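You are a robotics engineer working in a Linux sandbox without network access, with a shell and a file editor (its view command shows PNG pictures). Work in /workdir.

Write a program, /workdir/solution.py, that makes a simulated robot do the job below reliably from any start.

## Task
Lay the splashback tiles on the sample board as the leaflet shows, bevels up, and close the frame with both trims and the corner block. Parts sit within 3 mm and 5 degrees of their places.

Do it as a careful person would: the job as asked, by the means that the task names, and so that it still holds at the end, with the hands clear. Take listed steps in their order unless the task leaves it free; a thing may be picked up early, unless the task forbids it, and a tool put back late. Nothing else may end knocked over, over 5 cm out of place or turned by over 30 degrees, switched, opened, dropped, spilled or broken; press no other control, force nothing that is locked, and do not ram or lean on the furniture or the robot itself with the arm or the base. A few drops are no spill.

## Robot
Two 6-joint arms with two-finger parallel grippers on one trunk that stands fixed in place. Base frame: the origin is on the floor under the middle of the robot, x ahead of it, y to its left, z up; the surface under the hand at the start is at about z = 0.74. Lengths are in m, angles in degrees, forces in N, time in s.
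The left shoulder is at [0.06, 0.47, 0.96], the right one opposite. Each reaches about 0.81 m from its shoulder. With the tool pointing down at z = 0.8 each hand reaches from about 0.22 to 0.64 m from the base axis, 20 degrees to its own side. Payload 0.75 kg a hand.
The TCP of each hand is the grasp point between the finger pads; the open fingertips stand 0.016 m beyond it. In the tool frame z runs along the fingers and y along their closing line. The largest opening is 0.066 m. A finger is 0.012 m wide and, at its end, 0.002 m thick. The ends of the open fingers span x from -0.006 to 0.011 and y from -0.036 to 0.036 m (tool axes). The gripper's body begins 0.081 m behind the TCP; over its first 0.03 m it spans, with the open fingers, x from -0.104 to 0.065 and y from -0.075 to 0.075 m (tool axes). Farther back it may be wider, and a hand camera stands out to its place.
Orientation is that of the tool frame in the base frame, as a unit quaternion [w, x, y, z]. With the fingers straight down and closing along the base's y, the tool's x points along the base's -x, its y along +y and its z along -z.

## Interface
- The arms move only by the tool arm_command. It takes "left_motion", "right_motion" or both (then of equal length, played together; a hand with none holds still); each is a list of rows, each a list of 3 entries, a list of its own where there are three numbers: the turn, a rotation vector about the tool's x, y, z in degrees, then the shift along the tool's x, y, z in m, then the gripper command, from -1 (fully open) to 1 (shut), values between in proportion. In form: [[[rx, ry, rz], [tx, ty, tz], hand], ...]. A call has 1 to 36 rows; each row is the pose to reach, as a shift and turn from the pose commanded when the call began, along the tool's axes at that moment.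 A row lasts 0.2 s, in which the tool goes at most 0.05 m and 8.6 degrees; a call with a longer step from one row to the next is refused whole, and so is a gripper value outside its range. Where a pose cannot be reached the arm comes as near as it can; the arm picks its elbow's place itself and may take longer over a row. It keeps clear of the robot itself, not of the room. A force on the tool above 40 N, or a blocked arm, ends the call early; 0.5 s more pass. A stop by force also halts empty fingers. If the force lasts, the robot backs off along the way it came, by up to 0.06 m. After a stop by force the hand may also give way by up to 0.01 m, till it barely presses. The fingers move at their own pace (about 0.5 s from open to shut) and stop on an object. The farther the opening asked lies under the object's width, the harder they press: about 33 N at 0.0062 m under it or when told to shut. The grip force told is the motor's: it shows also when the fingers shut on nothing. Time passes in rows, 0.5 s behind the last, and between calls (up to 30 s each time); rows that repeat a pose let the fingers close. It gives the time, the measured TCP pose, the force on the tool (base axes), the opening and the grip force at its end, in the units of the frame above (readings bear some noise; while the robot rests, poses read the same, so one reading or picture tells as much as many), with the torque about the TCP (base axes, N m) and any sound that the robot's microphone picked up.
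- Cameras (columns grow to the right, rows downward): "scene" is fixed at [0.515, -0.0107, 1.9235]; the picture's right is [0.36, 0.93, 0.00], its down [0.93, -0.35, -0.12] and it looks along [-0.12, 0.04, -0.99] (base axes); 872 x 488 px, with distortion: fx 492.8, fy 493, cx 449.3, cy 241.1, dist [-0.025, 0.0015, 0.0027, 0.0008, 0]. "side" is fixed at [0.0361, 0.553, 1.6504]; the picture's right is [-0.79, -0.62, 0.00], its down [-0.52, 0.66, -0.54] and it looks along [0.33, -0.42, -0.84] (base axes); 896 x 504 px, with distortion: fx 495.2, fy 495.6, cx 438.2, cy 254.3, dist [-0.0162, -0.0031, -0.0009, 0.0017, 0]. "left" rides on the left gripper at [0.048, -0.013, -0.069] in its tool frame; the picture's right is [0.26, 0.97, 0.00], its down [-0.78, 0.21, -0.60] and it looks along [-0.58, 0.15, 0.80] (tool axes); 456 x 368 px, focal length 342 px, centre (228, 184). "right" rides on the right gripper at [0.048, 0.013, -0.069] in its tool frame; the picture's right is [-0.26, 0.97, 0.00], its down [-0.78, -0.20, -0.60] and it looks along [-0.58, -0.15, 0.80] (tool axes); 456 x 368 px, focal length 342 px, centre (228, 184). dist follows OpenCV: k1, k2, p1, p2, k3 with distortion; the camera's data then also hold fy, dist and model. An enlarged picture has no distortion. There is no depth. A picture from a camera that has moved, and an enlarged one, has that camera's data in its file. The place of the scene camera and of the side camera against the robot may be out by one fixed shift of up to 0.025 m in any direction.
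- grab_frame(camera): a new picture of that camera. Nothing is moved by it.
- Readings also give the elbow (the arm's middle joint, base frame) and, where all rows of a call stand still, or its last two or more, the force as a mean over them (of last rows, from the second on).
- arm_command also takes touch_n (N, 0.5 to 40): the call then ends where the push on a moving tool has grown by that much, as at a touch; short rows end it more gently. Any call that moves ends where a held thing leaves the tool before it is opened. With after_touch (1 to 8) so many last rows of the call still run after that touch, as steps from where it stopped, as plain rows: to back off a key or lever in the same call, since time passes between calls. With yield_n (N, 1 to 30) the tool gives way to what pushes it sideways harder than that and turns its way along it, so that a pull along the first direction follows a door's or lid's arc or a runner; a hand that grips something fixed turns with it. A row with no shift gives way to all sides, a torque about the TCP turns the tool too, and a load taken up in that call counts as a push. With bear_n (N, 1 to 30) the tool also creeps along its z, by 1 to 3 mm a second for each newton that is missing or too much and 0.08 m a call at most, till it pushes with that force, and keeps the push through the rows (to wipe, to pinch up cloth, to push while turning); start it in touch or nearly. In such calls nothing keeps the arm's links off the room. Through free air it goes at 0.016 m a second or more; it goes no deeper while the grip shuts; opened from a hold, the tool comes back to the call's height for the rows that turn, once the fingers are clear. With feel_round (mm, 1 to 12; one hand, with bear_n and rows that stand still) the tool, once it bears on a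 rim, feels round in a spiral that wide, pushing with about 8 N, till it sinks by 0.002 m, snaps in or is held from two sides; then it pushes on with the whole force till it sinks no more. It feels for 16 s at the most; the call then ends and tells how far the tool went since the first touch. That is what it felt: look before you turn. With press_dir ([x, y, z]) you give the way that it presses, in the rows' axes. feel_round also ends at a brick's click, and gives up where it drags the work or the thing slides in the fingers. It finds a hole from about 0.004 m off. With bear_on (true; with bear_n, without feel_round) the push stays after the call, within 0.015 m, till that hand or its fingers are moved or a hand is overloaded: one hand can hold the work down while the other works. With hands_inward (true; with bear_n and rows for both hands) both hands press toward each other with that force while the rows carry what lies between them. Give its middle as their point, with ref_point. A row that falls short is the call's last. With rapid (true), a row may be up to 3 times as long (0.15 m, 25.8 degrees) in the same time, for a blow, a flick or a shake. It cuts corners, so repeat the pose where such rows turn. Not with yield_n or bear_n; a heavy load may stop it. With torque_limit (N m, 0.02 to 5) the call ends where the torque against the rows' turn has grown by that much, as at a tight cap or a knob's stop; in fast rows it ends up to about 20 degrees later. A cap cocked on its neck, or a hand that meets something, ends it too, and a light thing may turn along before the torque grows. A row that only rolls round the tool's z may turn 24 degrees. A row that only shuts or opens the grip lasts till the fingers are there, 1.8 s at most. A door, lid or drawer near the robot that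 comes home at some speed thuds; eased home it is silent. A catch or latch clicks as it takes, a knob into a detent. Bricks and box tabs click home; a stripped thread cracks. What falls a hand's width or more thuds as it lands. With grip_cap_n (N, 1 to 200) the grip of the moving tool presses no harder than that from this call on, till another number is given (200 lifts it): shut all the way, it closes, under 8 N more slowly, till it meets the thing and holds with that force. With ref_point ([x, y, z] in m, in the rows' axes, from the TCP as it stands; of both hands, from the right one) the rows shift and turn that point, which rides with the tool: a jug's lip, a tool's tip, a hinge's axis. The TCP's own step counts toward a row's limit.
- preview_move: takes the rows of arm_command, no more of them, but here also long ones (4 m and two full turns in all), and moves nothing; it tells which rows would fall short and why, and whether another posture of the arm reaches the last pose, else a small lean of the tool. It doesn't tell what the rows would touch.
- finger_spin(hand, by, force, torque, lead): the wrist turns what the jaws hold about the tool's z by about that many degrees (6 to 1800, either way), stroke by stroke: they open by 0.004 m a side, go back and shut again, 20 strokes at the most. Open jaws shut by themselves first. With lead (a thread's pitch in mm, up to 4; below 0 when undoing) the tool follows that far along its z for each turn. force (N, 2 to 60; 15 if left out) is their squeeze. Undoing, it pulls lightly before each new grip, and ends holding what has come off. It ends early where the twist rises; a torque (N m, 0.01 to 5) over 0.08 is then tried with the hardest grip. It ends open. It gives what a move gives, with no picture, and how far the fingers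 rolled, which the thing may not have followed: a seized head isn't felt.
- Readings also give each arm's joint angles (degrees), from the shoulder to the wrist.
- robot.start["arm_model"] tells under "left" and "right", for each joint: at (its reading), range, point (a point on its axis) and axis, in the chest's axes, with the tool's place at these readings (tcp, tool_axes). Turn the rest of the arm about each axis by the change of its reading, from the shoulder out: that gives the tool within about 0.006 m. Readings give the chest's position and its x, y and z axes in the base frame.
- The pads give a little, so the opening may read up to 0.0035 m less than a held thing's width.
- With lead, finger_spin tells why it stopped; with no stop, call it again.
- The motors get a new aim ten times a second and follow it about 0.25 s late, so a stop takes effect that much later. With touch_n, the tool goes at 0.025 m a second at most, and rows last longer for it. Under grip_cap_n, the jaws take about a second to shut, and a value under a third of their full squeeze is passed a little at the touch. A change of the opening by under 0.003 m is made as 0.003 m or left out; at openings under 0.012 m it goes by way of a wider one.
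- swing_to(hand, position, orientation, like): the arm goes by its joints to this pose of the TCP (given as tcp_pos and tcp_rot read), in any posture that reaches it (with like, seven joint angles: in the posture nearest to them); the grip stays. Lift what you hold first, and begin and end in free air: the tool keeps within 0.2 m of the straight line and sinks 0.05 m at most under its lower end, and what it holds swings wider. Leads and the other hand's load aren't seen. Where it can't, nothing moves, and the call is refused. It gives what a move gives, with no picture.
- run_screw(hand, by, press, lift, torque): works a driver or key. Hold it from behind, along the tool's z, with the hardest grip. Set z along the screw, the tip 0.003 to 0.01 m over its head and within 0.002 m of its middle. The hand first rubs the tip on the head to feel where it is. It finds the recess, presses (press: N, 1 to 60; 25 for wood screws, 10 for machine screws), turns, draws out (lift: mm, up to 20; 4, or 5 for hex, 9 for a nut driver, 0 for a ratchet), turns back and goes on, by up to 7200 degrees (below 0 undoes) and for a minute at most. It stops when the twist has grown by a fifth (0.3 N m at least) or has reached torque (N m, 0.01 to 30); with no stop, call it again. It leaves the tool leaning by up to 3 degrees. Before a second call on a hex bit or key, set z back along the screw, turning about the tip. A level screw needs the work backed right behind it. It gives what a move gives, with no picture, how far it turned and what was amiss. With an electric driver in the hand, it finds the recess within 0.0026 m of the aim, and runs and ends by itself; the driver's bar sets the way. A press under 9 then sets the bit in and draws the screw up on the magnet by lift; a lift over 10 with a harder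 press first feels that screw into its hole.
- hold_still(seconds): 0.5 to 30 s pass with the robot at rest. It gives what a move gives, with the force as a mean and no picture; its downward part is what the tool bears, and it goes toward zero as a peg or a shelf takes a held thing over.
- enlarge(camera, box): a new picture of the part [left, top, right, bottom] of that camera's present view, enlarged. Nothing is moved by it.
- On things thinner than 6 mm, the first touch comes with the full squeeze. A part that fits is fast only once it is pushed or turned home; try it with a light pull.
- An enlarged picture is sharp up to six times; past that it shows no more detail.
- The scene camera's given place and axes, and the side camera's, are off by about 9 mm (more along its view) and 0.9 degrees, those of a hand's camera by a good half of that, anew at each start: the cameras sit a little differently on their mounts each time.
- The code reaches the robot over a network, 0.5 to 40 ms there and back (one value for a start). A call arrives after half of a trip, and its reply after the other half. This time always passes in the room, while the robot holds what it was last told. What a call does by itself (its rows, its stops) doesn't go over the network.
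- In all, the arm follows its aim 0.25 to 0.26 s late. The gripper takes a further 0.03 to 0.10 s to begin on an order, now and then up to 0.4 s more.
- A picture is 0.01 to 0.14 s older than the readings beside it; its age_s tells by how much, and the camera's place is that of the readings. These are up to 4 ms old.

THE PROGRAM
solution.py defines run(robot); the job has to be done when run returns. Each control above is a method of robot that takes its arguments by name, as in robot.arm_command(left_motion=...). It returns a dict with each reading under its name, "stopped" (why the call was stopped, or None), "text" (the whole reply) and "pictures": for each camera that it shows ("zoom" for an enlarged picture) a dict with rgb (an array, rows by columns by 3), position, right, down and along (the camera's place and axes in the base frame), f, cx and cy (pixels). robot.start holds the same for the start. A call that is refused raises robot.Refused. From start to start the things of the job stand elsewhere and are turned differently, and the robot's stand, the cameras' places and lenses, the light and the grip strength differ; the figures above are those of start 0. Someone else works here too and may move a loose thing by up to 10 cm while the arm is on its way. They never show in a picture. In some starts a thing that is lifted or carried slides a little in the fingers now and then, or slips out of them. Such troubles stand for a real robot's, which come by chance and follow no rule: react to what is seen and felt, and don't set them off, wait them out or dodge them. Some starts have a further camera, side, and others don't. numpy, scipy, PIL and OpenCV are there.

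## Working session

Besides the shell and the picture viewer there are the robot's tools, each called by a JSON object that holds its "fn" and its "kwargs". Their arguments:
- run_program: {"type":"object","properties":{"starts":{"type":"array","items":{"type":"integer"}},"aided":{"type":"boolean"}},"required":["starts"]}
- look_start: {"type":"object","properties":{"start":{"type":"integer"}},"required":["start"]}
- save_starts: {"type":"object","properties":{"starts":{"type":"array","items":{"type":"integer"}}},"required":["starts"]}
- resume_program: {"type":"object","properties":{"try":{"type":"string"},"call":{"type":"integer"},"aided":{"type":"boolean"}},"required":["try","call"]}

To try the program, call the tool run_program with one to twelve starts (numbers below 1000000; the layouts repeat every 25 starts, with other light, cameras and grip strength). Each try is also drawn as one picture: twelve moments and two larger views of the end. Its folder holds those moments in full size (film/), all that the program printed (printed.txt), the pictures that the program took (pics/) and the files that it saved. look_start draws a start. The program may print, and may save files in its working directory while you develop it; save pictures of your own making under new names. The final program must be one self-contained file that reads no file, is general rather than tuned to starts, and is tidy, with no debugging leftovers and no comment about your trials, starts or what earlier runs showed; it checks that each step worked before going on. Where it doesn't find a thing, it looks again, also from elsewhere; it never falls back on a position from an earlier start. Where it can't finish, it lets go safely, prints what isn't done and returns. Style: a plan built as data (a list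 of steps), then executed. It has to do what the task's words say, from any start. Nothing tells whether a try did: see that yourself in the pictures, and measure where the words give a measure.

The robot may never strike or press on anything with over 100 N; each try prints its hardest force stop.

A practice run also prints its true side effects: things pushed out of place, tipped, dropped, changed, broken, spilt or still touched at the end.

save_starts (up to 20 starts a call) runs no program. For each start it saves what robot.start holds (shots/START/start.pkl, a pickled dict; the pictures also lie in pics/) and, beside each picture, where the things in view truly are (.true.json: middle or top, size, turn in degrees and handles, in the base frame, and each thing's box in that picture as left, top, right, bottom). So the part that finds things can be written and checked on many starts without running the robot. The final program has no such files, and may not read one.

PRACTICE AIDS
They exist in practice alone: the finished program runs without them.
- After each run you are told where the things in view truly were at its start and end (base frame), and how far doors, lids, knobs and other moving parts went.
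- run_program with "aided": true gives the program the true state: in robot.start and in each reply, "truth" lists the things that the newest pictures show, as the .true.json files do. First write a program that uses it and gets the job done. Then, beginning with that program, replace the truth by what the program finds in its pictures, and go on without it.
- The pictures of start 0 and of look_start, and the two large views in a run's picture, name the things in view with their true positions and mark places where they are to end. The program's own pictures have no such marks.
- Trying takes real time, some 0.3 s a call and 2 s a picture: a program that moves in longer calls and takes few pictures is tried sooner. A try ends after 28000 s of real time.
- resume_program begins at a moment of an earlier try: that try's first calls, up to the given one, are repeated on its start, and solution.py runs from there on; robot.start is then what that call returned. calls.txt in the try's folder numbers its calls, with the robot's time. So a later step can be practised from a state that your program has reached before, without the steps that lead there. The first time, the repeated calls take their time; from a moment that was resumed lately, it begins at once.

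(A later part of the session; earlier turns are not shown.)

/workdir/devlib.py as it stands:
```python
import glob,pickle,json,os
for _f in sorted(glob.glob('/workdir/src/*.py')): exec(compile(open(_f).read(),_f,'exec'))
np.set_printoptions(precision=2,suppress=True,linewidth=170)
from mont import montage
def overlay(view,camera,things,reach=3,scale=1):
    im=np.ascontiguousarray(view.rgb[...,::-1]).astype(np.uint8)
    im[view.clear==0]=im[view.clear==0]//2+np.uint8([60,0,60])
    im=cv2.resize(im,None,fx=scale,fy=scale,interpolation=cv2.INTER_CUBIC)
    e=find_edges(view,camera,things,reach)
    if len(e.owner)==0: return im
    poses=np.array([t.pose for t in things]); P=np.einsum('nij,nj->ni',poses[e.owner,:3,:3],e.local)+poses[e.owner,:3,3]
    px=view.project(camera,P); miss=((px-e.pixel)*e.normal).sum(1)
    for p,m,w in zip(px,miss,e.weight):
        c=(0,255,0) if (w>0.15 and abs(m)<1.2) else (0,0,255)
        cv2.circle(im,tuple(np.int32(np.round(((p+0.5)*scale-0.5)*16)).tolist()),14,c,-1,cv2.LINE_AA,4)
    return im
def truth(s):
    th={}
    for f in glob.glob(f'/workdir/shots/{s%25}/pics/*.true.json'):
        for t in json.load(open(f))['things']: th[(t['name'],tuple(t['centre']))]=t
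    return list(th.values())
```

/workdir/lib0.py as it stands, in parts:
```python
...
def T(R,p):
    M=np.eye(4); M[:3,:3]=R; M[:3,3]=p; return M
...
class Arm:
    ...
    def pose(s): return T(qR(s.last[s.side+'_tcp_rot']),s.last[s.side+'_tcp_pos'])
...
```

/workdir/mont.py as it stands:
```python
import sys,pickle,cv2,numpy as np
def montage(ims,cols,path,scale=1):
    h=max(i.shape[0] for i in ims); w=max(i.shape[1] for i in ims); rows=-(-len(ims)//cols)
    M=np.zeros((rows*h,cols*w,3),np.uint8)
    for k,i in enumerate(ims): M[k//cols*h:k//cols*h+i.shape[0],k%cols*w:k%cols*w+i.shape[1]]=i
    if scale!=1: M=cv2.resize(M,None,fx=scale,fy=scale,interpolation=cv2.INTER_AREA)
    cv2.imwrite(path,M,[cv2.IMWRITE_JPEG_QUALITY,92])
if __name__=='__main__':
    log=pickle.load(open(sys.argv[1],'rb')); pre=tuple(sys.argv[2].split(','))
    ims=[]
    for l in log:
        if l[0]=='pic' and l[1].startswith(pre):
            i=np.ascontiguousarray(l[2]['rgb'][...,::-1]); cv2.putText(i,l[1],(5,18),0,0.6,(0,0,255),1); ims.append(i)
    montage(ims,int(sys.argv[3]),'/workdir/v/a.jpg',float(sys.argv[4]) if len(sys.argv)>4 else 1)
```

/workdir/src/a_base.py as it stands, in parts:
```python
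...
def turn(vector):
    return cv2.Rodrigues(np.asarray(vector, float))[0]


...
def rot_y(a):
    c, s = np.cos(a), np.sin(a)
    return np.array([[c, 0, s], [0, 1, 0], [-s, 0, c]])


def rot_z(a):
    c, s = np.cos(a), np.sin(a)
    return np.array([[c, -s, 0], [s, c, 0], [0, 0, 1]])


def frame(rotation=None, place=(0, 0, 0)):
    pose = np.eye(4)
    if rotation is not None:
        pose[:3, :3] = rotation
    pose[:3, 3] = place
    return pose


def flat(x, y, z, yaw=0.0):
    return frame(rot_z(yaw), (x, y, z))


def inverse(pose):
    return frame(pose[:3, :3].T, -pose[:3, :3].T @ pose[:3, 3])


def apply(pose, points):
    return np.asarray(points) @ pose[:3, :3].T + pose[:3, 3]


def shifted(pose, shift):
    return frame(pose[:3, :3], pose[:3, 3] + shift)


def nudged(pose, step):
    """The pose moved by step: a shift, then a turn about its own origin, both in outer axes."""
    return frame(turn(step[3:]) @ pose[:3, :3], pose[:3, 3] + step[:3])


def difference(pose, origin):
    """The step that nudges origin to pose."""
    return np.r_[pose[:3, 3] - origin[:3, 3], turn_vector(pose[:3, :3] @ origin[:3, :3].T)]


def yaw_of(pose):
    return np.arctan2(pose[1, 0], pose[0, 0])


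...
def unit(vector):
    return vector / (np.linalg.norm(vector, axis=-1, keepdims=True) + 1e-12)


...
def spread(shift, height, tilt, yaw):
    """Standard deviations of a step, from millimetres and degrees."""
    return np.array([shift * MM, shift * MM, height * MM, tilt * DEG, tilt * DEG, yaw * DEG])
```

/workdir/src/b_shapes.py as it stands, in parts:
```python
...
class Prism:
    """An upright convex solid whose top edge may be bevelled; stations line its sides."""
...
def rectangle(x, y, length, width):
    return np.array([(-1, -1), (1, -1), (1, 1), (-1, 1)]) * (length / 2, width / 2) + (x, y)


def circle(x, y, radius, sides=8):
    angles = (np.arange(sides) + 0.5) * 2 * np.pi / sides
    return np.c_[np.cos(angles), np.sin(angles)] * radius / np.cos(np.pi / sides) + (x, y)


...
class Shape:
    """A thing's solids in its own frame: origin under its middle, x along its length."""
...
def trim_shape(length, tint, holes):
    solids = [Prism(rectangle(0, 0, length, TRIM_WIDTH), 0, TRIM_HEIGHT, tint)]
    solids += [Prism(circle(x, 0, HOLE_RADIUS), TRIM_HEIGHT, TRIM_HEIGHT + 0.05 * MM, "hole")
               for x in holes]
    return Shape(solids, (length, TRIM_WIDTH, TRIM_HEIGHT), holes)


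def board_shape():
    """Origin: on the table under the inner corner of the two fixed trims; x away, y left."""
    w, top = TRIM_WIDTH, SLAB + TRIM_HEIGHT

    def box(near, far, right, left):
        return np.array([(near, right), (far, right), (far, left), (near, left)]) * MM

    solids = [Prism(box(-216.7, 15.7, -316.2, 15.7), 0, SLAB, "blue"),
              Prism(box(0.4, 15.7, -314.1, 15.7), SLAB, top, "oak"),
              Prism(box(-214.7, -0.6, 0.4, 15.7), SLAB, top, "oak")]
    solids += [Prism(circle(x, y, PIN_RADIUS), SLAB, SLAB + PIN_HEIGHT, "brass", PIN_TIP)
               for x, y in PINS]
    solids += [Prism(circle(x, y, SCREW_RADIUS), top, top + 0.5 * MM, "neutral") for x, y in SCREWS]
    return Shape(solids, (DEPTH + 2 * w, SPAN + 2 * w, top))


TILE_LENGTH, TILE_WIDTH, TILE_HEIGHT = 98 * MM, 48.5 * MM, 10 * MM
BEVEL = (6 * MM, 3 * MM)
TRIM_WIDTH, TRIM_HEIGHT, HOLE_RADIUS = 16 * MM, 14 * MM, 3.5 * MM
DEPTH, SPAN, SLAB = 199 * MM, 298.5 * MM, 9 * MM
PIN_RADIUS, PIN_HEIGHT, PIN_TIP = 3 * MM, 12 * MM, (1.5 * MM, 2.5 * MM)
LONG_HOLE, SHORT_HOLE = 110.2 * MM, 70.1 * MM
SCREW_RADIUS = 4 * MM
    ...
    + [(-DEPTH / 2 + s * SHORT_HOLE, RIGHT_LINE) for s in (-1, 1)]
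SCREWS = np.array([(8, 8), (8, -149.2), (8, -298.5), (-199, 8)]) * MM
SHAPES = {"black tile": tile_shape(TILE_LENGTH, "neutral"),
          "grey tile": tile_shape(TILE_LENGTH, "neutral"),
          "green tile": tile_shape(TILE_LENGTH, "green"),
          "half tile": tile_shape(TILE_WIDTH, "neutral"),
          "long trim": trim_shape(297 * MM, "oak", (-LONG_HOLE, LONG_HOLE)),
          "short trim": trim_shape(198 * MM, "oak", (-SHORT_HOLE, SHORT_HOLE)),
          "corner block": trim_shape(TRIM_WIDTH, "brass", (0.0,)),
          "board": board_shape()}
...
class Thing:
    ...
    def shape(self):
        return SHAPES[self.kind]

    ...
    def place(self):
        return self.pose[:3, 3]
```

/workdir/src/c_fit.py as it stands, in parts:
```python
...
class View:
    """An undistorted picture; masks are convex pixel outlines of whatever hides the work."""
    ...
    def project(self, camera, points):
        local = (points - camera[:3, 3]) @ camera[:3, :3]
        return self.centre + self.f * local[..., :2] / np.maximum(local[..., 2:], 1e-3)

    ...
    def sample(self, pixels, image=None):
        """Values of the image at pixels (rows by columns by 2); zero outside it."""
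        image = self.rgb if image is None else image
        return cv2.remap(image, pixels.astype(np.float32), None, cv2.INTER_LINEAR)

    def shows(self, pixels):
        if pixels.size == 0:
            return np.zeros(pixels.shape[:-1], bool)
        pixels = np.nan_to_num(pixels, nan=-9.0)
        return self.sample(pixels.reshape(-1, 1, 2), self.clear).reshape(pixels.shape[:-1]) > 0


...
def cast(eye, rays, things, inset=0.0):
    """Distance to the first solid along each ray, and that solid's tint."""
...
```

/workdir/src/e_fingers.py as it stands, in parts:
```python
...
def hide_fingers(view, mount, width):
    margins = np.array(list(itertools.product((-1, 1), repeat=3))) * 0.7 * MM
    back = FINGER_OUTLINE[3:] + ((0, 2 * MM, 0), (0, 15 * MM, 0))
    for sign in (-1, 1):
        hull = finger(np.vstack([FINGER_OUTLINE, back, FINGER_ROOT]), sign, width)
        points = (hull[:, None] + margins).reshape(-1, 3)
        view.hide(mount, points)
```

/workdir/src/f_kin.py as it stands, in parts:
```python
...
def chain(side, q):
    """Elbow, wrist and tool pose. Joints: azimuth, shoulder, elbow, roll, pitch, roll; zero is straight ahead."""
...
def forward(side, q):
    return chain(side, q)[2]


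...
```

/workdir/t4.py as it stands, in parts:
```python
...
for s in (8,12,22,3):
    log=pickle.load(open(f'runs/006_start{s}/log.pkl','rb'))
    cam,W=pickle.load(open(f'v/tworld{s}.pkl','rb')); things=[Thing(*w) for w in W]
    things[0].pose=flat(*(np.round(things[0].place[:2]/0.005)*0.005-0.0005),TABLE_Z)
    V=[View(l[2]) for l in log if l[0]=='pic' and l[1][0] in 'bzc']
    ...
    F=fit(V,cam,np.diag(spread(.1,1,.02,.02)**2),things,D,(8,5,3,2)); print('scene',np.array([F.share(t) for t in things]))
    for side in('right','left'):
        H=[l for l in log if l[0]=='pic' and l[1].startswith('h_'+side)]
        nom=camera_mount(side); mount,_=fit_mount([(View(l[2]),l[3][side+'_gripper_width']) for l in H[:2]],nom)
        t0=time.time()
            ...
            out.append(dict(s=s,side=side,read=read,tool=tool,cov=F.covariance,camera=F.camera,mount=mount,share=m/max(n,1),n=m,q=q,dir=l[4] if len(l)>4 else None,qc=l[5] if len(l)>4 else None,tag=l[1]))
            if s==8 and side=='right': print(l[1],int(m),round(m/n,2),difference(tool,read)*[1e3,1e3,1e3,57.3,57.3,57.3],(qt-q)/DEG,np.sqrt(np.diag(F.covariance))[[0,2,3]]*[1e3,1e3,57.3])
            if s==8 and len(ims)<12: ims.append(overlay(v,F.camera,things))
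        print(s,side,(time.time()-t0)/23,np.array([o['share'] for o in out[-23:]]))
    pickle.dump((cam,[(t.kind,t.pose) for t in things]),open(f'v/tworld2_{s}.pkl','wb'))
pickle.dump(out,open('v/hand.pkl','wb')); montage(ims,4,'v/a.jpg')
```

View /workdir/v/a.jpg

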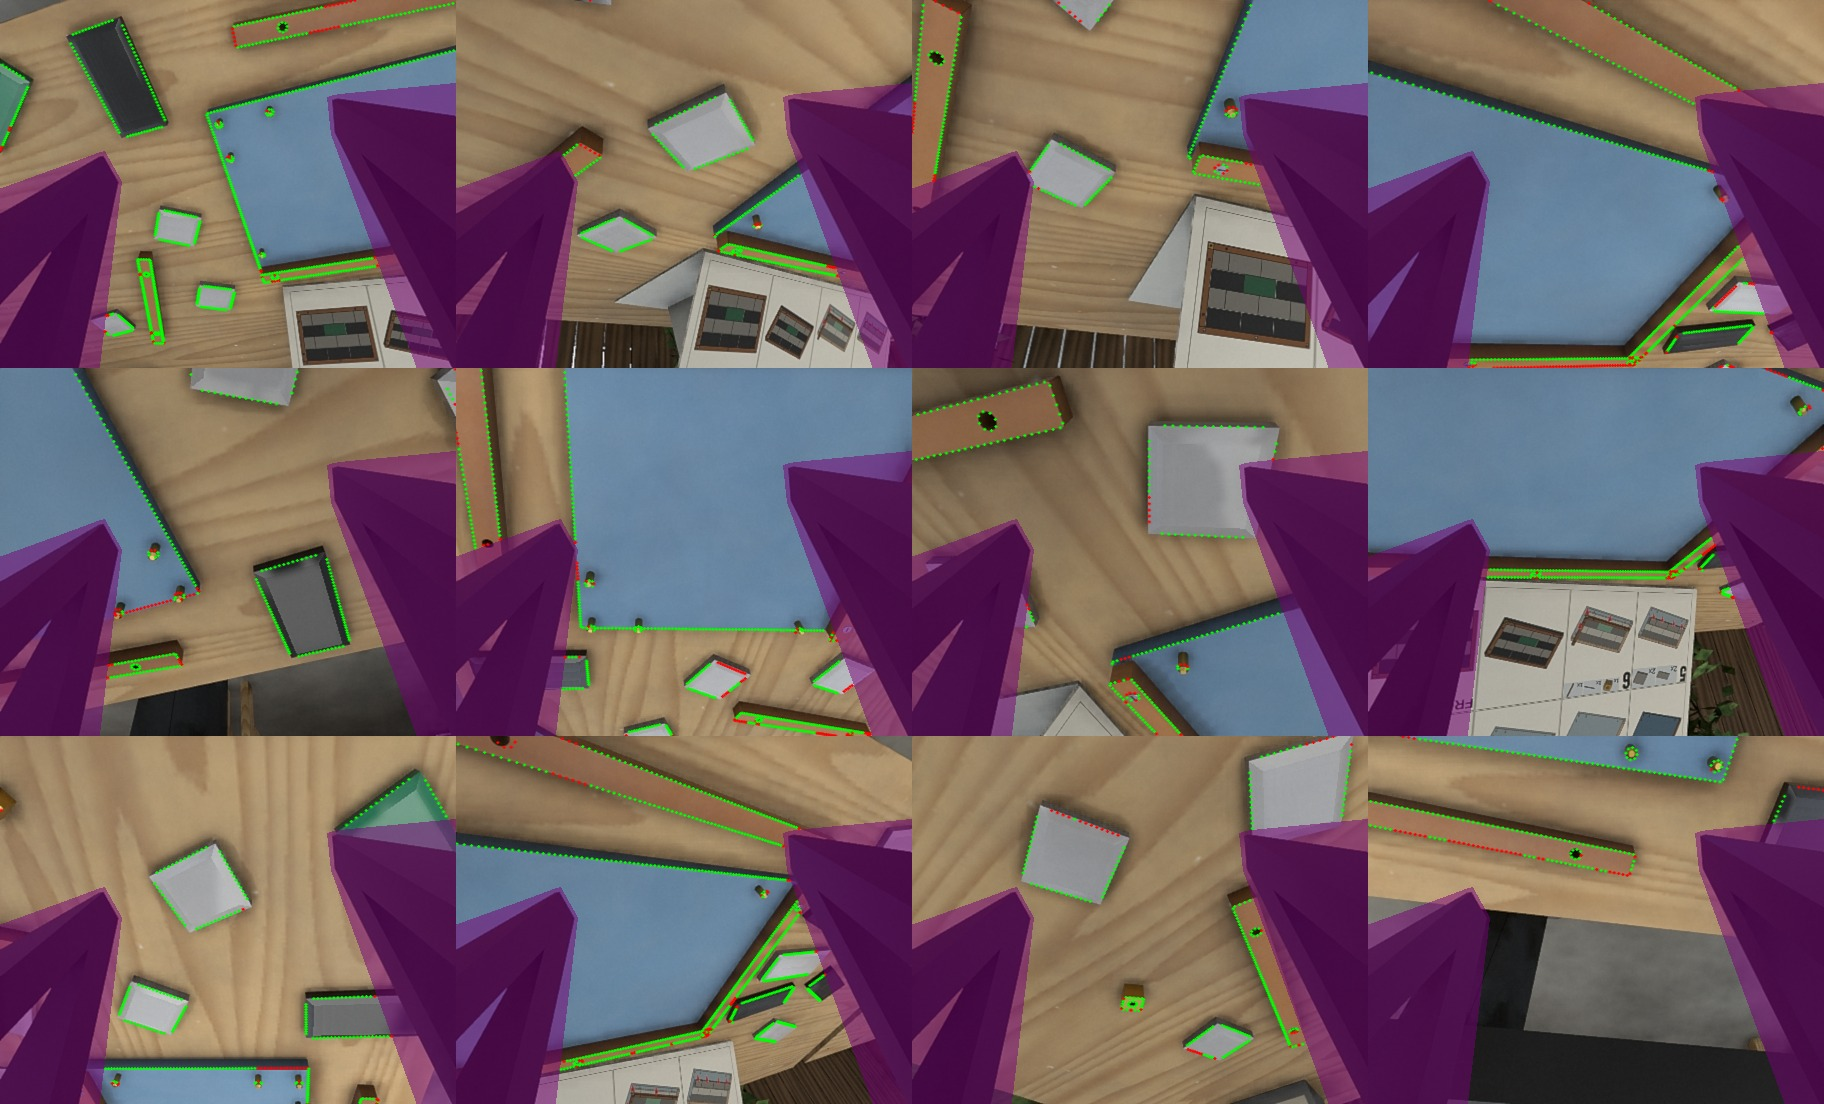

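```bash
cd /workdir && cat > t5.py <<'EOF'
from devlib import *
import sys
P0=dict(tl=98,tw=48.7,hw=48.7,th=10,bw=6,bd=3,slab=9,sn=-216.7,sf=15.7,sr=-316.2,sl=15.7,ft_in=.4,ft_out=15.7,lt_in=.4,lt_out=15.7,ft_r=-314.1,lt_n=-214.7,fh=14,
 pr=3,ph=12,pbw=1.5,pbd=2.5,near=-207.1,right=-306.4,l1=-38.9,l2=-259.3,s1=-29.2,s2=-169.5,trw=16,trh=14,ll=297,sl_=198,lh=110.2,sh=70.1,hr=3.5,bl=16,bh=14)
names=list(P0); p=np.array([P0[n] for n in names],float)
def shapes(p):
    g=dict(zip(names,p*MM)); G=type('G',(),g)
    def box(n,f,r,l): return np.array([(n,r),(f,r),(f,l),(n,l)])
    def tile(l,w,t): return Shape([Prism(rectangle(0,0,l,w),0,G.th,t,(G.bw,G.bd))],(l,w,G.th))
    def trim(l,w,h,t,hs): return Shape([Prism(rectangle(0,0,l,w),0,h,t)]+[Prism(circle(x,0,G.hr),h,h+.05*MM,'hole') for x in hs],(l,w,h))
    top=G.slab+G.fh
    b=[Prism(box(G.sn,G.sf,G.sr,G.sl),0,G.slab,'blue'),Prism(box(G.ft_in,G.ft_out,G.ft_r,G.lt_out),G.slab,top,'oak'),Prism(box(G.lt_n,-.0006,G.lt_in,G.lt_out),G.slab,top,'oak')]
    b+=[Prism(circle(x,y,G.pr),G.slab,G.slab+G.ph,'brass',(G.pbw,G.pbd)) for x,y in[(G.near,G.right),(G.near,G.l1),(G.near,G.l2),(G.s1,G.right),(G.s2,G.right)]]
    return {'grey tile':tile(G.tl,G.tw,'neutral'),'green tile':tile(G.tl,G.tw,'green'),'half tile':tile(G.hw,G.hw,'neutral'),'long trim':trim(G.ll,G.trw,G.trh,'oak',(-G.lh,G.lh)),'short trim':trim(G.sl_,G.trw,G.trh,'oak',(-G.sh,G.sh)),'corner block':trim(G.bl,G.bl,G.bh,'brass',(0,)),'board':Shape(b,(0,0,0))}
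H=pickle.load(open('v/hand.pkl','rb')); cams=[];views=[];worlds={};prior={}
for s in (8,12,22,3):
    log=pickle.load(open(f'runs/006_start{s}/log.pkl','rb')); pics={l[1]:l for l in log if l[0]=='pic'}
    cam,W=pickle.load(open(f'v/tworld2_{s}.pkl','rb')); worlds[s]=[Thing(*w) for w in W]; cams.append(cam)
    tr=np.array([t['centre'][:2] for t in truth(s)])
    for t in worlds[s][1:-1]:
        prior[t]=tr[np.argmin(np.linalg.norm(tr-t.place[:2],axis=1))]; t.pose[:2,3]=prior[t]
    views+=[(s,len(cams)-1,View(l[2])) for k,l in pics.items() if k[0] in'bzc']
    for h in H:
        if h['s']==s and h['share']>0.6:
            l=pics[h['tag']]; v=View(l[2]); v.rgb=v.rgb.astype(np.uint8).astype(np.float32); hide_fingers(v,h['mount'],l[3][h['side']+'_gripper_width']); cams.append(h['camera']); views.append((s,len(cams)-1,v))
    del log,pics
allth=[t for w in worlds.values() for t in w]; n0=len(p); n1=n0+3*len(allth); N=n1+6*len(cams)
for it,reach in enumerate((4,4,3,3,2,2)):
    S=shapes(p); SHAPES.update(S); pts=lambda S:{k:np.concatenate([so.points for so in sh.solids]) for k,sh in S.items()}
    base=pts(S); dP={k:np.zeros(b.shape+(n0,)) for k,b in base.items()}
    for j in range(n0):
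        for e in(1e-4,-1e-4):
            b=pts(shapes(p+np.eye(n0)[j]*e))
            if all(b[k].shape==base[k].shape for k in b):
                for k in b: dP[k][...,j]=np.nan_to_num(b[k]-base[k])/e
                break
    A=np.zeros((N,N)); g=np.zeros(N); R=[]
    for s,ci,v in views:
        cam=cams[ci]; th=worlds[s]
        for t in th:
            b=base[t.kind]; al=np.concatenate([so.along for so in t.shape.solids])@t.pose[:3,:3].T
            X=apply(t.pose,b); px=v.project(cam,X); ok=v.shows(px)&((X-cam[:3,3])@cam[:3,2]>0.03)
            if not ok.any(): continue
            i,k=np.nonzero(ok); r=X[i,k]-cam[:3,3]; vis=cast(cam[:3,3],unit(r),th,0.3*MM)[0]>np.linalg.norm(r,axis=1); ok[i[~vis],k[~vis]]=False
            tg=unit(v.project(cam,X[:,1]+al*MM)-px[:,1]); nr=np.c_[-tg[:,1],tg[:,0]]; ln=((px-px[:,1:2])*nr[:,None]).sum(-1)
            ok0=ok.copy()
            for a,c in((0,1),(1,2)): close=ok0[:,a]&ok0[:,c]&(abs(ln[:,a]-ln[:,c])<reach+2.5); ok[close,a]=False; ok[close,c]=False
            i,k=np.nonzero(ok)
            if len(i)==0: continue
            st=np.arange(-reach-1,reach+1.1,.25); tr=px[i,k][:,None]+nr[i][:,None]*st[None,:,None]
            pr=sum(v.sample(tr+d*tg[i][:,None]) for d in(-1,0,1))/3
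            sl=cv2.GaussianBlur(np.linalg.norm(pr[:,8:]-pr[:,:-8],axis=-1),(7,1),1.5); j=sl.argmax(1); off=st[4:-4][j]
            w=np.clip(sl.max(1)/(pr.mean((1,2))+30)/0.3-0.3,0,1)*(j>0)*(j<sl.shape[1]-1)*v.shows(tr).all(1)/(1+(off/(reach/3))**2)**2
            Xw=X[i,k]; loc=(Xw-cam[:3,3])@cam[:3,:3]; rate=np.c_[nr[i],-(nr[i]*loc[:,:2]).sum(1)/loc[:,2]]*v.f/loc[:,2:]@cam[:3,:3].T
            J=np.c_[np.einsum('ni,nij->nj',rate@t.pose[:3,:3],dP[t.kind][i,k]),rate[:,:2],np.cross(Xw-t.place,rate)[:,2],-rate,-np.cross(Xw-cam[:3,3],rate)]
            ti=n0+3*allth.index(t); idx=np.r_[np.arange(n0),ti+np.arange(3),n1+6*ci+np.arange(6)]
            A[np.ix_(idx,idx)]+=J.T@(J*w[:,None]); g[idx]+=J.T@(w*off); R.append(abs(off[w>.1]))
    d=np.r_[np.full(n0,1/1.0**2),np.tile([1/.003**2,1/.003**2,1/.02**2],len(allth)),np.tile(spread(5,5,1,1)**-2.,len(cams))]
    for nme in('ft_in','lt_in'): d[names.index(nme)]=1e6
    for k,t in enumerate(allth):
        if t in prior and 'tile' in t.kind: d[n0+3*k:n0+3*k+2]=1/.00015**2; g[n0+3*k:n0+3*k+2]+=(prior[t]-t.place[:2])/.00015**2
    x=np.linalg.solve(A+np.diag(d),g); p+=x[:n0]
    for k,t in enumerate(allth): a=x[n0+3*k:n0+3*k+3]; t.pose=nudged(t.pose,np.r_[a[:2],0,0,0,a[2]])
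    for k in range(len(cams)): cams[k]=nudged(cams[k],x[n1+6*k:n1+6*k+6])
    print(it,np.concatenate(R).mean(),len(np.concatenate(R)))
    if it in(3,5): print({n:round(float(a),2) for n,a in zip(names,p)})
for s,w in worlds.items(): print(s,w[0].place*1000,yaw_of(w[0].pose)/DEG)
pickle.dump({s:[(t.kind,t.pose) for t in w] for s,w in worlds.items()},open('v/bworld.pkl','wb'))
EOF
time python3 t5.py
```

```text
0 0.5505429822960394 54790
1 0.23666020087781303 60833
2 0.1768183624801272 70448
3 0.15946800384745954 70696
{'tl': 98.68, 'tw': 49.17, 'hw': 49.21, 'th': 9.51, 'bw': 6.04, 'bd': 2.26, 'slab': 11.63, 'sn': -216.65, 'sf': 16.09, 'sr': -315.31, 'sl': 16.11, 'ft_in': 0.4, 'ft_out': 15.98, 'lt_in': 0.4, 'lt_out': 15.98, 'ft_r': -313.24, 'lt_n': -214.39, 'fh': 13.05, 'pr': 2.91, 'ph': 11.93, 'pbw': 1.32, 'pbd': 1.53, 'near': -206.85, 'right': -305.6, 'l1': -38.74, 'l2': -258.66, 's1': -29.29, 's2': -169.34, 'trw': 15.97, 'trh': 13.42, 'll': 296.43, 'sl_': 197.11, 'lh': 110.2, 'sh': 70.1, 'hr': 3.5, 'bl': 15.8, 'bh': 13.14}
4 0.1497460668297468 80533
5 0.1431687038530744 80585
{'tl': 98.69, 'tw': 49.18, 'hw': 49.24, 'th': 9.48, 'bw': 6.04, 'bd': 2.27, 'slab': 11.6, 'sn': -216.66, 'sf': 16.09, 'sr': -315.31, 'sl': 16.15, 'ft_in': 0.4, 'ft_out': 15.95, 'lt_in': 0.4, 'lt_out': 15.98, 'ft_r': -313.16, 'lt_n': -214.37, 'fh': 13.05, 'pr': 2.91, 'ph': 11.98, 'pbw': 1.31, 'pbd': 1.54, 'near': -206.85, 'right': -305.6, 'l1': -38.73, 'l2': -258.67, 's1': -29.29, 's2': -169.34, 'trw': 15.97, 'trh': 13.42, 'll': 296.47, 'sl_': 197.25, 'lh': 110.2, 'sh': 70.1, 'hr': 3.5, 'bl': 15.77, 'bh': 13.16}
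8 [614.24  98.89 740.  ] 0.014537589371799681
12 [514.54 198.92 740.  ] 0.007570401246355938
22 [614.41  98.78 740.  ] -0.0020536771388142616
3 [664.24  98.66 740.  ] 0.009156102588341038
real	0m20.867s
user	0m26.396s
sys	0m0.843s
```

```bash
cd /workdir
python3 - <<'EOF'
s=open('/workdir/src/b_shapes.py').read()
s=s.replace('box(-216.7, 15.7, -316.2, 15.7)','box(-216.9, 15.9, -315.5, 15.9)').replace('box(0.4, 15.7, -314.1, 15.7)','box(0.2, 15.8, -313.4, 15.8)').replace('box(-214.7, -0.6, 0.4, 15.7)','box(-214.6, -0.8, 0.2, 15.8)')
s=s.replace('98 * MM, 48.5 * MM, 10 * MM','98.6 * MM, 49.15 * MM, 9.5 * MM').replace('(6 * MM, 3 * MM)','(6 * MM, 2.3 * MM)').replace('16 * MM, 14 * MM, 3.5 * MM','16 * MM, 13.4 * MM, 3.5 * MM')
s=s.replace('199 * MM, 298.5 * MM, 9 * MM','199 * MM, 297.8 * MM, 11.6 * MM').replace('3 * MM, 12 * MM, (1.5 * MM, 2.5 * MM)','2.9 * MM, 12 * MM, (1.3 * MM, 1.5 * MM)').replace('110.2 * MM, 70.1 * MM','110 * MM, 70 * MM')
s=s.replace('w, top = TRIM_WIDTH, SLAB + TRIM_HEIGHT','w, top = TRIM_WIDTH, SLAB + 13.1 * MM').replace('trim_shape(297 * MM','trim_shape(296.5 * MM').replace('trim_shape(198 * MM','trim_shape(197.4 * MM').replace('(8, -149.2), (8, -298.5), (-199, 8)','(8, -148.9), (8, -297.8), (-199, 8)')
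open('/workdir/src/b_shapes.py','w').write(s)
s=open('/workdir/t4.py').read()
a=s.index("    things[0].pose=flat("); b=s.index("    for side in(")
s=s[:a]+"    things=[Thing(*w) for w in pickle.load(open('v/bworld.pkl','rb'))[s]]; things[0].pose=shifted(things[0].pose,(.0002,.0002,0))\n"+s[b:]
s=s.replace("            if s==8 and side=='right': print","            if 0: print").replace("    pickle.dump((cam,[(t.kind,t.pose) for t in things]),open(f'v/tworld2_{s}.pkl','wb'))\n","")
open('/workdir/t4.py','w').write(s)
EOF
python3 t4.py
cat > t6.py <<'EOF'
from devlib import *
H=pickle.load(open('v/hand.pkl','rb'))
def jac(side,q,pt):
    P=forward(side,q); X=P@pt
    return np.array([difference(forward(side,q+np.eye(6)[j]*1e-6)@pt,X)/1e-6 for j in range(6)]).T
def torque(side,q):
    def U(q):
        e,w,P=chain(side,q); return 9.81*(0.8*(SHOULDERS[side][2]+0.65*(e[2]-SHOULDERS[side][2]))+0.9*(e[2]+0.55*(w[2]-e[2]))+0.9*apply(P,(-0.02,0,-0.1))[2])
    return -np.array([(U(q+np.eye(6)[j]*1e-6)-U(q))/1e-6 for j in range(6)])
if __name__=='__main__':
  for s in (8,12,22,3):
    for side in('right','left'):
        hs=[h for h in H if h['s']==s and h['side']==side and h['dir'] is not None and h['share']>0.7]
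        out=[]
        for use in('o','ob','obf','obfm','obfmB'):
            A=[];y=[];W=[]
            for h in hs:
                pred=h['read']@h['mount']; J=jac(side,h['q'],h['mount']); R=h['read'][:3,:3]; Z=np.zeros((3,3))
                cols=[J,J*-h['dir'] *('b' in use),J*torque(side,h['q'])/np.array([1,6,3,.7,.7,.2])*('f' in use),np.block([[R,Z],[Z,R]])*('m' in use),np.eye(6)[:,:3]*('B' in use)]
                A.append(np.hstack(cols)); y.append(difference(h['camera'],pred)); W.append(np.linalg.cholesky(np.linalg.inv(h['cov']+np.diag(spread(.3,.3,.06,.06)**2))).T)
            pr=np.r_[np.full(6,2*DEG),np.full(6,1*DEG),np.full(6,1*DEG),spread(2,2,.5,.5),[.003]*3]
            Aw=np.vstack([w@a for w,a in zip(W,A)]+[np.diag(1/pr)]); yw=np.concatenate([w@a for w,a in zip(W,y)]+[np.zeros(len(pr))])
            x=np.linalg.lstsq(Aw,yw,rcond=None)[0]
            r=np.array([difference(h['tool'],nudged(h['read']@h['mount'],a@x)@inverse(h['mount'])) for a,h in zip(A,hs)])
            out.append(f"{use}:{np.sqrt((r[:,:3]**2).mean())*1e3:.2f}mm {np.sqrt((r[:,3:]**2).mean())/DEG:.2f}")
            if use=='obfm': xx=x
        print(s,side,len(hs),out); print('   off',xx[:6]/DEG,'back',xx[6:12]/DEG,'flex',xx[12:18]/DEG,'m',xx[18:24]*[1e3,1e3,1e3,57.3,57.3,57.3])
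EOF
python3 t6.py
```

```text
8 right 0.1182906731315281 [0.95 0.93 0.88 0.83 0.96 0.9  0.95 0.86 0.96 0.94 0.96 0.84 0.92 0.92 0.93 0.9  0.96 0.84 0.92 0.93 0.95 0.92 0.92]
8 left 0.10643573429273523 [0.94 0.96 0.77 0.85 0.83 0.94 0.93 0.75 0.77 0.84 0.92 0.71 0.84 0.98 0.88 0.97 0.86 0.88 0.86 0.91 0.8  0.87 0.96]
12 right 0.10291843828947647 [0.96 0.95 0.89 0.8  0.91 0.98 0.97 0.91 0.96 0.84 0.84 0.96 0.95 0.97 0.99 0.92 0.96 0.94 0.99 0.91 0.95 0.84 0.97]
12 left 0.1048630838808806 [0.93 0.84 0.95 0.68 0.93 0.84 0.77 0.95 0.61 0.74 0.98 1.   0.84 0.97 0.98 0.85 0.93 0.98 0.9  0.87 0.86 0.94 0.95]
22 right 0.0986456352731456 [0.95 0.96 0.85 0.55 0.98 0.95 0.92 0.95 0.95 0.97 0.93 0.88 0.86 0.64 0.95 0.81 0.94 0.86 0.86 0.92 0.95 0.96 0.94]
22 left 0.10666992353356403 [0.96 0.8  0.99 0.88 0.77 0.88 0.84 0.82 0.9  0.8  0.86 0.98 0.86 0.86 0.76 0.98 0.77 0.95 0.94 0.86 0.82 0.98 0.9 ]
3 right 0.08808579652205757 [0.91 0.9  0.97 0.86 0.92 0.98 0.91 0.94 0.46 0.95 0.87 0.78 0.94 0.89 0.91 0.83 0.93 0.39 0.88 0.72 0.8  0.88 0.95]
3 left 0.08921052061993143 [0.92 0.96 0.97 0.79 0.83 0.93 0.71 0.89 0.93 0.98 0.76 0.73 0.91 0.99 0.88 0.97 0.83 0.81 0.78 0.68 0.97 0.87 0.79]
8 right 22 ['o:1.25mm 0.23', 'ob:1.11mm 0.23', 'obf:1.01mm 0.23', 'obfm:0.91mm 0.20', 'obfmB:0.84mm 0.20']
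   off [-0.01  0.42 -0.4  -0.4   0.05  0.87] back [ 0.04 -0.01  0.01  0.02  0.05  0.02] flex [ 0.   -0.17  0.28  0.03  0.13  0.05] m [ 1.28  0.07 -0.14 -0.11  0.    0.07]
8 left 22 ['o:1.66mm 0.52', 'ob:1.62mm 0.51', 'obf:1.50mm 0.50', 'obfm:1.28mm 0.52', 'obfmB:0.94mm 0.52']
   off [-0.69 -0.86  0.21  0.94 -2.08 -2.83] back [-0.03  0.    0.    0.03 -0.02  0.03] flex [-0.    0.04  0.88  0.14 -0.25  0.07] m [ 1.78 -0.23  1.24  0.04 -0.04 -0.19]
12 right 22 ['o:1.24mm 0.19', 'ob:1.21mm 0.19', 'obf:0.89mm 0.22', 'obfm:0.79mm 0.18', 'obfmB:0.45mm 0.12']
   off [-0.47 -0.51 -0.51  2.39 -2.02 -2.1 ] back [-0.03 -0.03 -0.02 -0.02 -0.01  0.01] flex [-0.   -0.22  1.37  0.36  0.15 -0.13] m [ 0.9  -0.13  0.44 -0.19 -0.03 -0.12]
12 left 20 ['o:1.87mm 0.31', 'ob:1.84mm 0.31', 'obf:1.41mm 0.29', 'obfm:1.26mm 0.32', 'obfmB:0.72mm 0.24']
   off [ 1.85  1.19 -2.7  -3.88  2.61  1.89] back [ 0.04  0.   -0.08  0.03 -0.1   0.03] flex [ 0.   -0.58  1.48 -0.57  0.11  0.26] m [1.9  0.53 0.1  0.2  0.01 0.06]
22 right 20 ['o:1.92mm 0.41', 'ob:1.94mm 0.42', 'obf:1.89mm 0.44', 'obfm:1.80mm 0.42', 'obfmB:1.78mm 0.41']
   off [ 1.45 -0.34  0.68 -3.5  -1.29 -2.23] back [ 0.02 -0.01 -0.   -0.03 -0.02  0.03] flex [ 0.    0.25 -0.25  0.06  0.25  0.21] m [ 1.13  0.08 -0.07  0.04  0.1  -0.13]
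22 left 22 ['o:1.65mm 0.25', 'ob:1.46mm 0.26', 'obf:1.22mm 0.30', 'obfm:1.08mm 0.21', 'obfmB:0.44mm 0.12']
   off [ 1.21  2.09 -2.93 -1.47  3.11  1.43] back [ 0.06 -0.   -0.02 -0.03  0.05  0.03] flex [-0.   -0.54  0.96  0.34  0.05 -0.18] m [ 0.88  0.68 -1.6   0.3  -0.    0.04]
3 right 20 ['o:1.42mm 0.24', 'ob:1.37mm 0.23', 'obf:1.36mm 0.25', 'obfm:1.29mm 0.23', 'obfmB:1.19mm 0.22']
   off [ 1.15  0.69 -0.99 -3.17  1.06  2.93] back [ 0.01 -0.02 -0.03 -0.    0.01  0.  ] flex [-0.   -0.05 -0.06  0.1   0.2  -0.15] m [ 1.26  0.07  0.88 -0.04  0.    0.19]
3 left 21 ['o:1.52mm 0.24', 'ob:1.31mm 0.27', 'obf:1.27mm 0.27', 'obfm:1.10mm 0.27', 'obfmB:0.47mm 0.18']
   off [ 1.    0.61 -0.42 -1.65  2.11 -1.18] back [ 0.06 -0.03 -0.03 -0.04  0.04  0.02] flex [ 0.    0.06 -0.52  0.05 -0.13  0.18] m [ 1.33 -0.32  0.09  0.06 -0.02 -0.07]
```

```bash
cd /workdir && cat > t7.py <<'EOF'
from t6 import *
def model(side,q,x,mount):
    tq=torque(side,q)/np.array([1,6,3,.7,.7,.2]); mid=np.array([0,-.8,1.,0,1.2,0])
    qq=q+x['o']+x['f']*tq+x['g']*(q-mid)
    rot=rot_z(qq[0])@rot_y(qq[1]); d=rot[:,0]*x['L'][0]+rot[:,1]*x['L'][2]+(rot@rot_y(qq[2]))[:,0]*x['L'][1]
    P=shifted(forward(side,qq),d); S=SHOULDERS[side]; Rb=turn(np.r_[x['R'],0])
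    P=frame(Rb@P[:3,:3],S+x['B']+Rb@(P[:3,3]-S))
    return P@nudged(mount,x['m'])
PR=dict(o=np.full(6,2*DEG),f=np.full(6,.7*DEG),g=np.full(6,.01),L=np.full(3,.004),R=np.full(2,.5*DEG),B=np.full(3,.01),m=spread(2,2,.3,.3))
def solve(hs,side,use):
    keys=[k for k in PR if k in use]; pr=np.concatenate([PR[k] for k in keys]); v=np.zeros(len(pr))
    def un(v):
        x={k:np.zeros(len(PR[k])) for k in PR}; i=0
        for k in keys: x[k]=v[i:i+len(PR[k])]; i+=len(PR[k])
        return x
    W=[np.linalg.cholesky(np.linalg.inv(h['cov']+np.diag(spread(.15,.15,.03,.03)**2))).T for h in hs]
    res=lambda v:np.array([w@difference(h['camera'],model(side,h['q'],un(v),h['mount'])) for w,h in zip(W,hs)])
    r=res(v); J=np.stack([(res(v+np.eye(len(v))[j]*1e-5)-r)/1e-5 for j in range(len(v))],-1)
    for it in range(8):
        r=res(v); w=1/(1+(r**2).sum(1)/12) if it>1 else np.ones(len(r))
        A=np.einsum('n,nia,nib->ab',w,J,J)+np.diag(pr**-2.); v=v+np.linalg.solve(A,-np.einsum('n,nia,ni->a',w,J,r)-v/pr**2)
    e=np.array([difference(h['tool'],model(side,h['q'],un(v),h['mount'])@inverse(h['mount'])) for h in hs])
    return un(v),np.median((r**2).sum(1)),np.median(np.linalg.norm(e[:,:3],axis=1))*1e3
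for s in (8,12,22,3):
    for side in('right','left'):
        hs=[h for h in H if h['s']==s and h['side']==side and h['share']>0.75]
        print(s,side,' '.join(f"{u}:{a[1]:.1f}/{a[2]:.2f}" for u in('oB','oBm','oBmf','oBmR','oBmL','oBmg','oBmfR','oBmfRLg') for a in[solve(hs,side,u)]))
        x=solve(hs,side,'oBmfR')[0]; print('    o',x['o']/DEG,'f',x['f']/DEG,'B',x['B']*1e3,'R',x['R']/DEG,'m',x['m']*[1e3,1e3,1e3,57.3,57.3,57.3])
EOF
python3 t7.py
cat > t8.py <<'EOF'
from t6 import *
for s in (8,12,22,3):
    for side in('right','left'):
        hs=[h for h in H if h['s']==s and h['side']==side and h['dir'] is not None]; o=[]
        for j in range(6):
            A=[];y=[]
            for a,h in zip(hs,hs[1:]):
                if abs(h['qc'][j]-a['qc'][j])<4*DEG: continue
                t=torque(side,h['q'])[j]; A.append([t if j else 0,1 if j in(0,3,5) else 0,-h['dir'][j],-h['dir'][j]*abs(t)*(j in(1,2))]); y.append((h['q']-h['qc'])[j]/DEG)
            A=np.array(A);y=np.array(y); x=np.linalg.lstsq(A,y,rcond=None)[0]; o.append(f"{x} {np.std(A@x-y):.2f}")
        print(s,side,' | '.join(o))
print(torque('right',np.radians([41,-43,63,0,70,41])))
EOF
python3 t8.py
```

```text
8 right oB:53.1/2.00 oBm:11.8/0.91 oBmf:9.2/0.87 oBmR:7.3/0.74 oBmL:9.6/0.83 oBmg:8.6/0.88 oBmfR:7.0/0.71 oBmfRLg:5.4/0.66
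    o [ 0.17  0.08  0.29 -0.31  0.03  1.06] f [ 0.    0.07  0.04  0.02  0.07 -0.01] B [ 2.4  -0.27 -0.85] R [ 0.07 -0.34] m [ 1.47  0.01 -0.24 -0.12  0.03  0.03]
8 left oB:72.8/1.99 oBm:5.5/0.85 oBmf:5.4/0.88 oBmR:5.7/0.86 oBmL:5.3/0.88 oBmg:5.3/0.87 oBmfR:5.7/0.86 oBmfRLg:5.0/0.82
    o [-0.3   0.05 -0.31  0.88 -1.6  -2.55] f [ 0.   -0.01  0.12 -0.    0.04 -0.01] B [-6.11  0.26 -1.08] R [0.09 0.01] m [ 1.68  0.01 -0.06  0.11 -0.01 -0.07]
12 right oB:56.4/1.59 oBm:7.7/0.84 oBmf:7.1/0.69 oBmR:4.1/0.63 oBmL:6.6/0.70 oBmg:7.3/0.73 oBmfR:3.0/0.64 oBmfRLg:2.8/0.51
    o [-0.78  0.06 -0.27  2.32 -1.55 -2.49] f [ 0.   -0.02  0.22  0.    0.05  0.09] B [-5.17 -1.17 -0.46] R [0.19 0.07] m [ 1.39 -0.18 -0.41 -0.19  0.08 -0.05]
12 left oB:82.9/2.07 oBm:12.1/0.91 oBmf:9.0/0.88 oBmR:4.5/0.54 oBmL:8.8/0.87 oBmg:8.9/0.81 oBmfR:4.2/0.53 oBmfRLg:3.7/0.48
    o [ 0.9  -0.01 -0.1  -3.4   2.54  0.65] f [ 0.    0.   -0.07  0.02 -0.06  0.04] B [ 7.41  4.21 -2.71] R [-0.37  0.05] m [ 1.48  0.04 -1.16  0.08  0.15  0.01]
22 right oB:45.1/1.53 oBm:10.5/0.77 oBmf:7.2/0.86 oBmR:4.9/0.80 oBmL:8.5/0.75 oBmg:7.1/0.80 oBmfR:5.6/0.82 oBmfRLg:4.3/0.68
    o [ 1.01 -0.02  0.41 -3.18 -1.25 -2.84] f [ 0.    0.09 -0.06 -0.05  0.03  0.09] B [-2.25  3.12 -0.4 ] R [-0.19 -0.21] m [ 1.36  0.13 -0.22 -0.02  0.09 -0.06]
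22 left oB:53.1/1.40 oBm:3.9/0.46 oBmf:3.8/0.50 oBmR:3.6/0.48 oBmL:3.6/0.47 oBmg:4.0/0.49 oBmfR:3.4/0.48 oBmfRLg:3.5/0.50
    o [ 0.45  0.19 -0.06 -1.25  2.83  0.54] f [ 0.   -0.01  0.08  0.05  0.04 -0.06] B [ 9.7   0.93 -0.45] R [-0.05 -0.09] m [ 1.55  0.24 -0.    0.18 -0.06 -0.  ]
3 right oB:38.5/1.59 oBm:8.0/0.90 oBmf:6.8/0.93 oBmR:6.9/0.88 oBmL:7.9/0.91 oBmg:7.3/0.89 oBmfR:5.0/0.88 oBmfRLg:4.9/0.79
    o [ 0.91 -0.19 -0.86 -3.14  1.26  2.76] f [ 0.    0.09  0.02  0.14  0.11 -0.09] B [ 0.38  2.75 -2.17] R [-0.14  0.39] m [ 1.23  0.2  -0.03 -0.05  0.03  0.06]
3 left oB:39.1/1.41 oBm:8.1/0.63 oBmf:7.0/0.67 oBmR:4.7/0.66 oBmL:4.7/0.64 oBmg:6.8/0.68 oBmfR:4.3/0.67 oBmfRLg:3.5/0.66
    o [ 0.37 -0.29  0.3  -1.37  1.81 -2.  ] f [ 0.    0.08 -0.07 -0.02  0.    0.01] B [ 7.36  1.68 -1.79] R [-0.14  0.03] m [ 1.66 -0.08 -0.2   0.07 -0.11 -0.05]
8 right [0.   0.07 0.02 0.  ] 0.09 | [ 0.14  0.   -0.02  0.1 ] 0.13 | [ 0.12  0.    0.69 -0.05] 0.18 | [ 0.57 -0.08  0.1   0.  ] 0.20 | [0.26 0.   0.21 0.  ] 0.17 | [-1.99  0.23  0.15  0.  ] 0.23
8 left [ 0.   -0.03  0.08  0.  ] 0.11 | [ 0.14  0.   -0.11  0.1 ] 0.13 | [ 0.08 -0.    0.12  0.07] 0.23 | [ 0.42 -0.18  0.14  0.  ] 0.14 | [0.71 0.   0.22 0.  ] 0.17 | [-1.51  0.24  0.13  0.  ] 0.16
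12 right [0.   0.07 0.1  0.  ] 0.19 | [ 0.13 -0.    0.55  0.01] 0.17 | [ 0.14 -0.    2.64 -0.62] 0.24 | [ 0.38 -0.2   0.13  0.  ] 0.25 | [0.46 0.   0.14 0.  ] 0.16 | [3.54 0.21 0.33 0.  ] 0.38
12 left [0.   0.02 0.03 0.  ] 0.25 | [ 0.12 -0.    0.77 -0.01] 0.18 | [ 0.12 -0.    0.17  0.04] 0.30 | [-0.1  -0.02  0.12  0.  ] 0.17 | [0.26 0.   0.03 0.  ] 0.15 | [2.69 0.06 0.23 0.  ] 0.27
22 right [ 0.   -0.01  0.08  0.  ] 0.12 | [ 0.14 -0.    0.13  0.08] 0.11 | [0.08 0.   0.35 0.02] 0.14 | [-0.19  0.01  0.18  0.  ] 0.16 | [0.86 0.   0.05 0.  ] 0.19 | [ 5.39 -0.05  0.22  0.  ] 0.14
22 left [ 0.   -0.01  0.07  0.  ] 0.18 | [ 0.14 -0.    0.15  0.08] 0.09 | [ 0.13 -0.    2.19 -0.46] 0.29 | [ 0.27 -0.03  0.15  0.  ] 0.16 | [0.18 0.   0.12 0.  ] 0.23 | [1.34 0.14 0.21 0.  ] 0.26
3 right [0.   0.02 0.05 0.  ] 0.08 | [ 0.12 -0.    0.44  0.04] 0.17 | [0.14 0.   0.27 0.05] 0.31 | [0.43 0.13 0.13 0.  ] 0.27 | [0.1  0.   0.23 0.  ] 0.29 | [ 0.16 -0.13  0.2   0.  ] 0.28
3 left [ 0.   -0.01  0.11  0.  ] 0.17 | [0.15 0.   0.18 0.07] 0.13 | [ 0.04  0.   -0.98  0.32] 0.22 | [ 0.02 -0.07  0.19  0.  ] 0.21 | [0.55 0.   0.15 0.  ] 0.22 | [4.53 0.07 0.31 0.  ] 0.21
[-0.    9.08  3.99  0.11  0.13 -0.  ]
```

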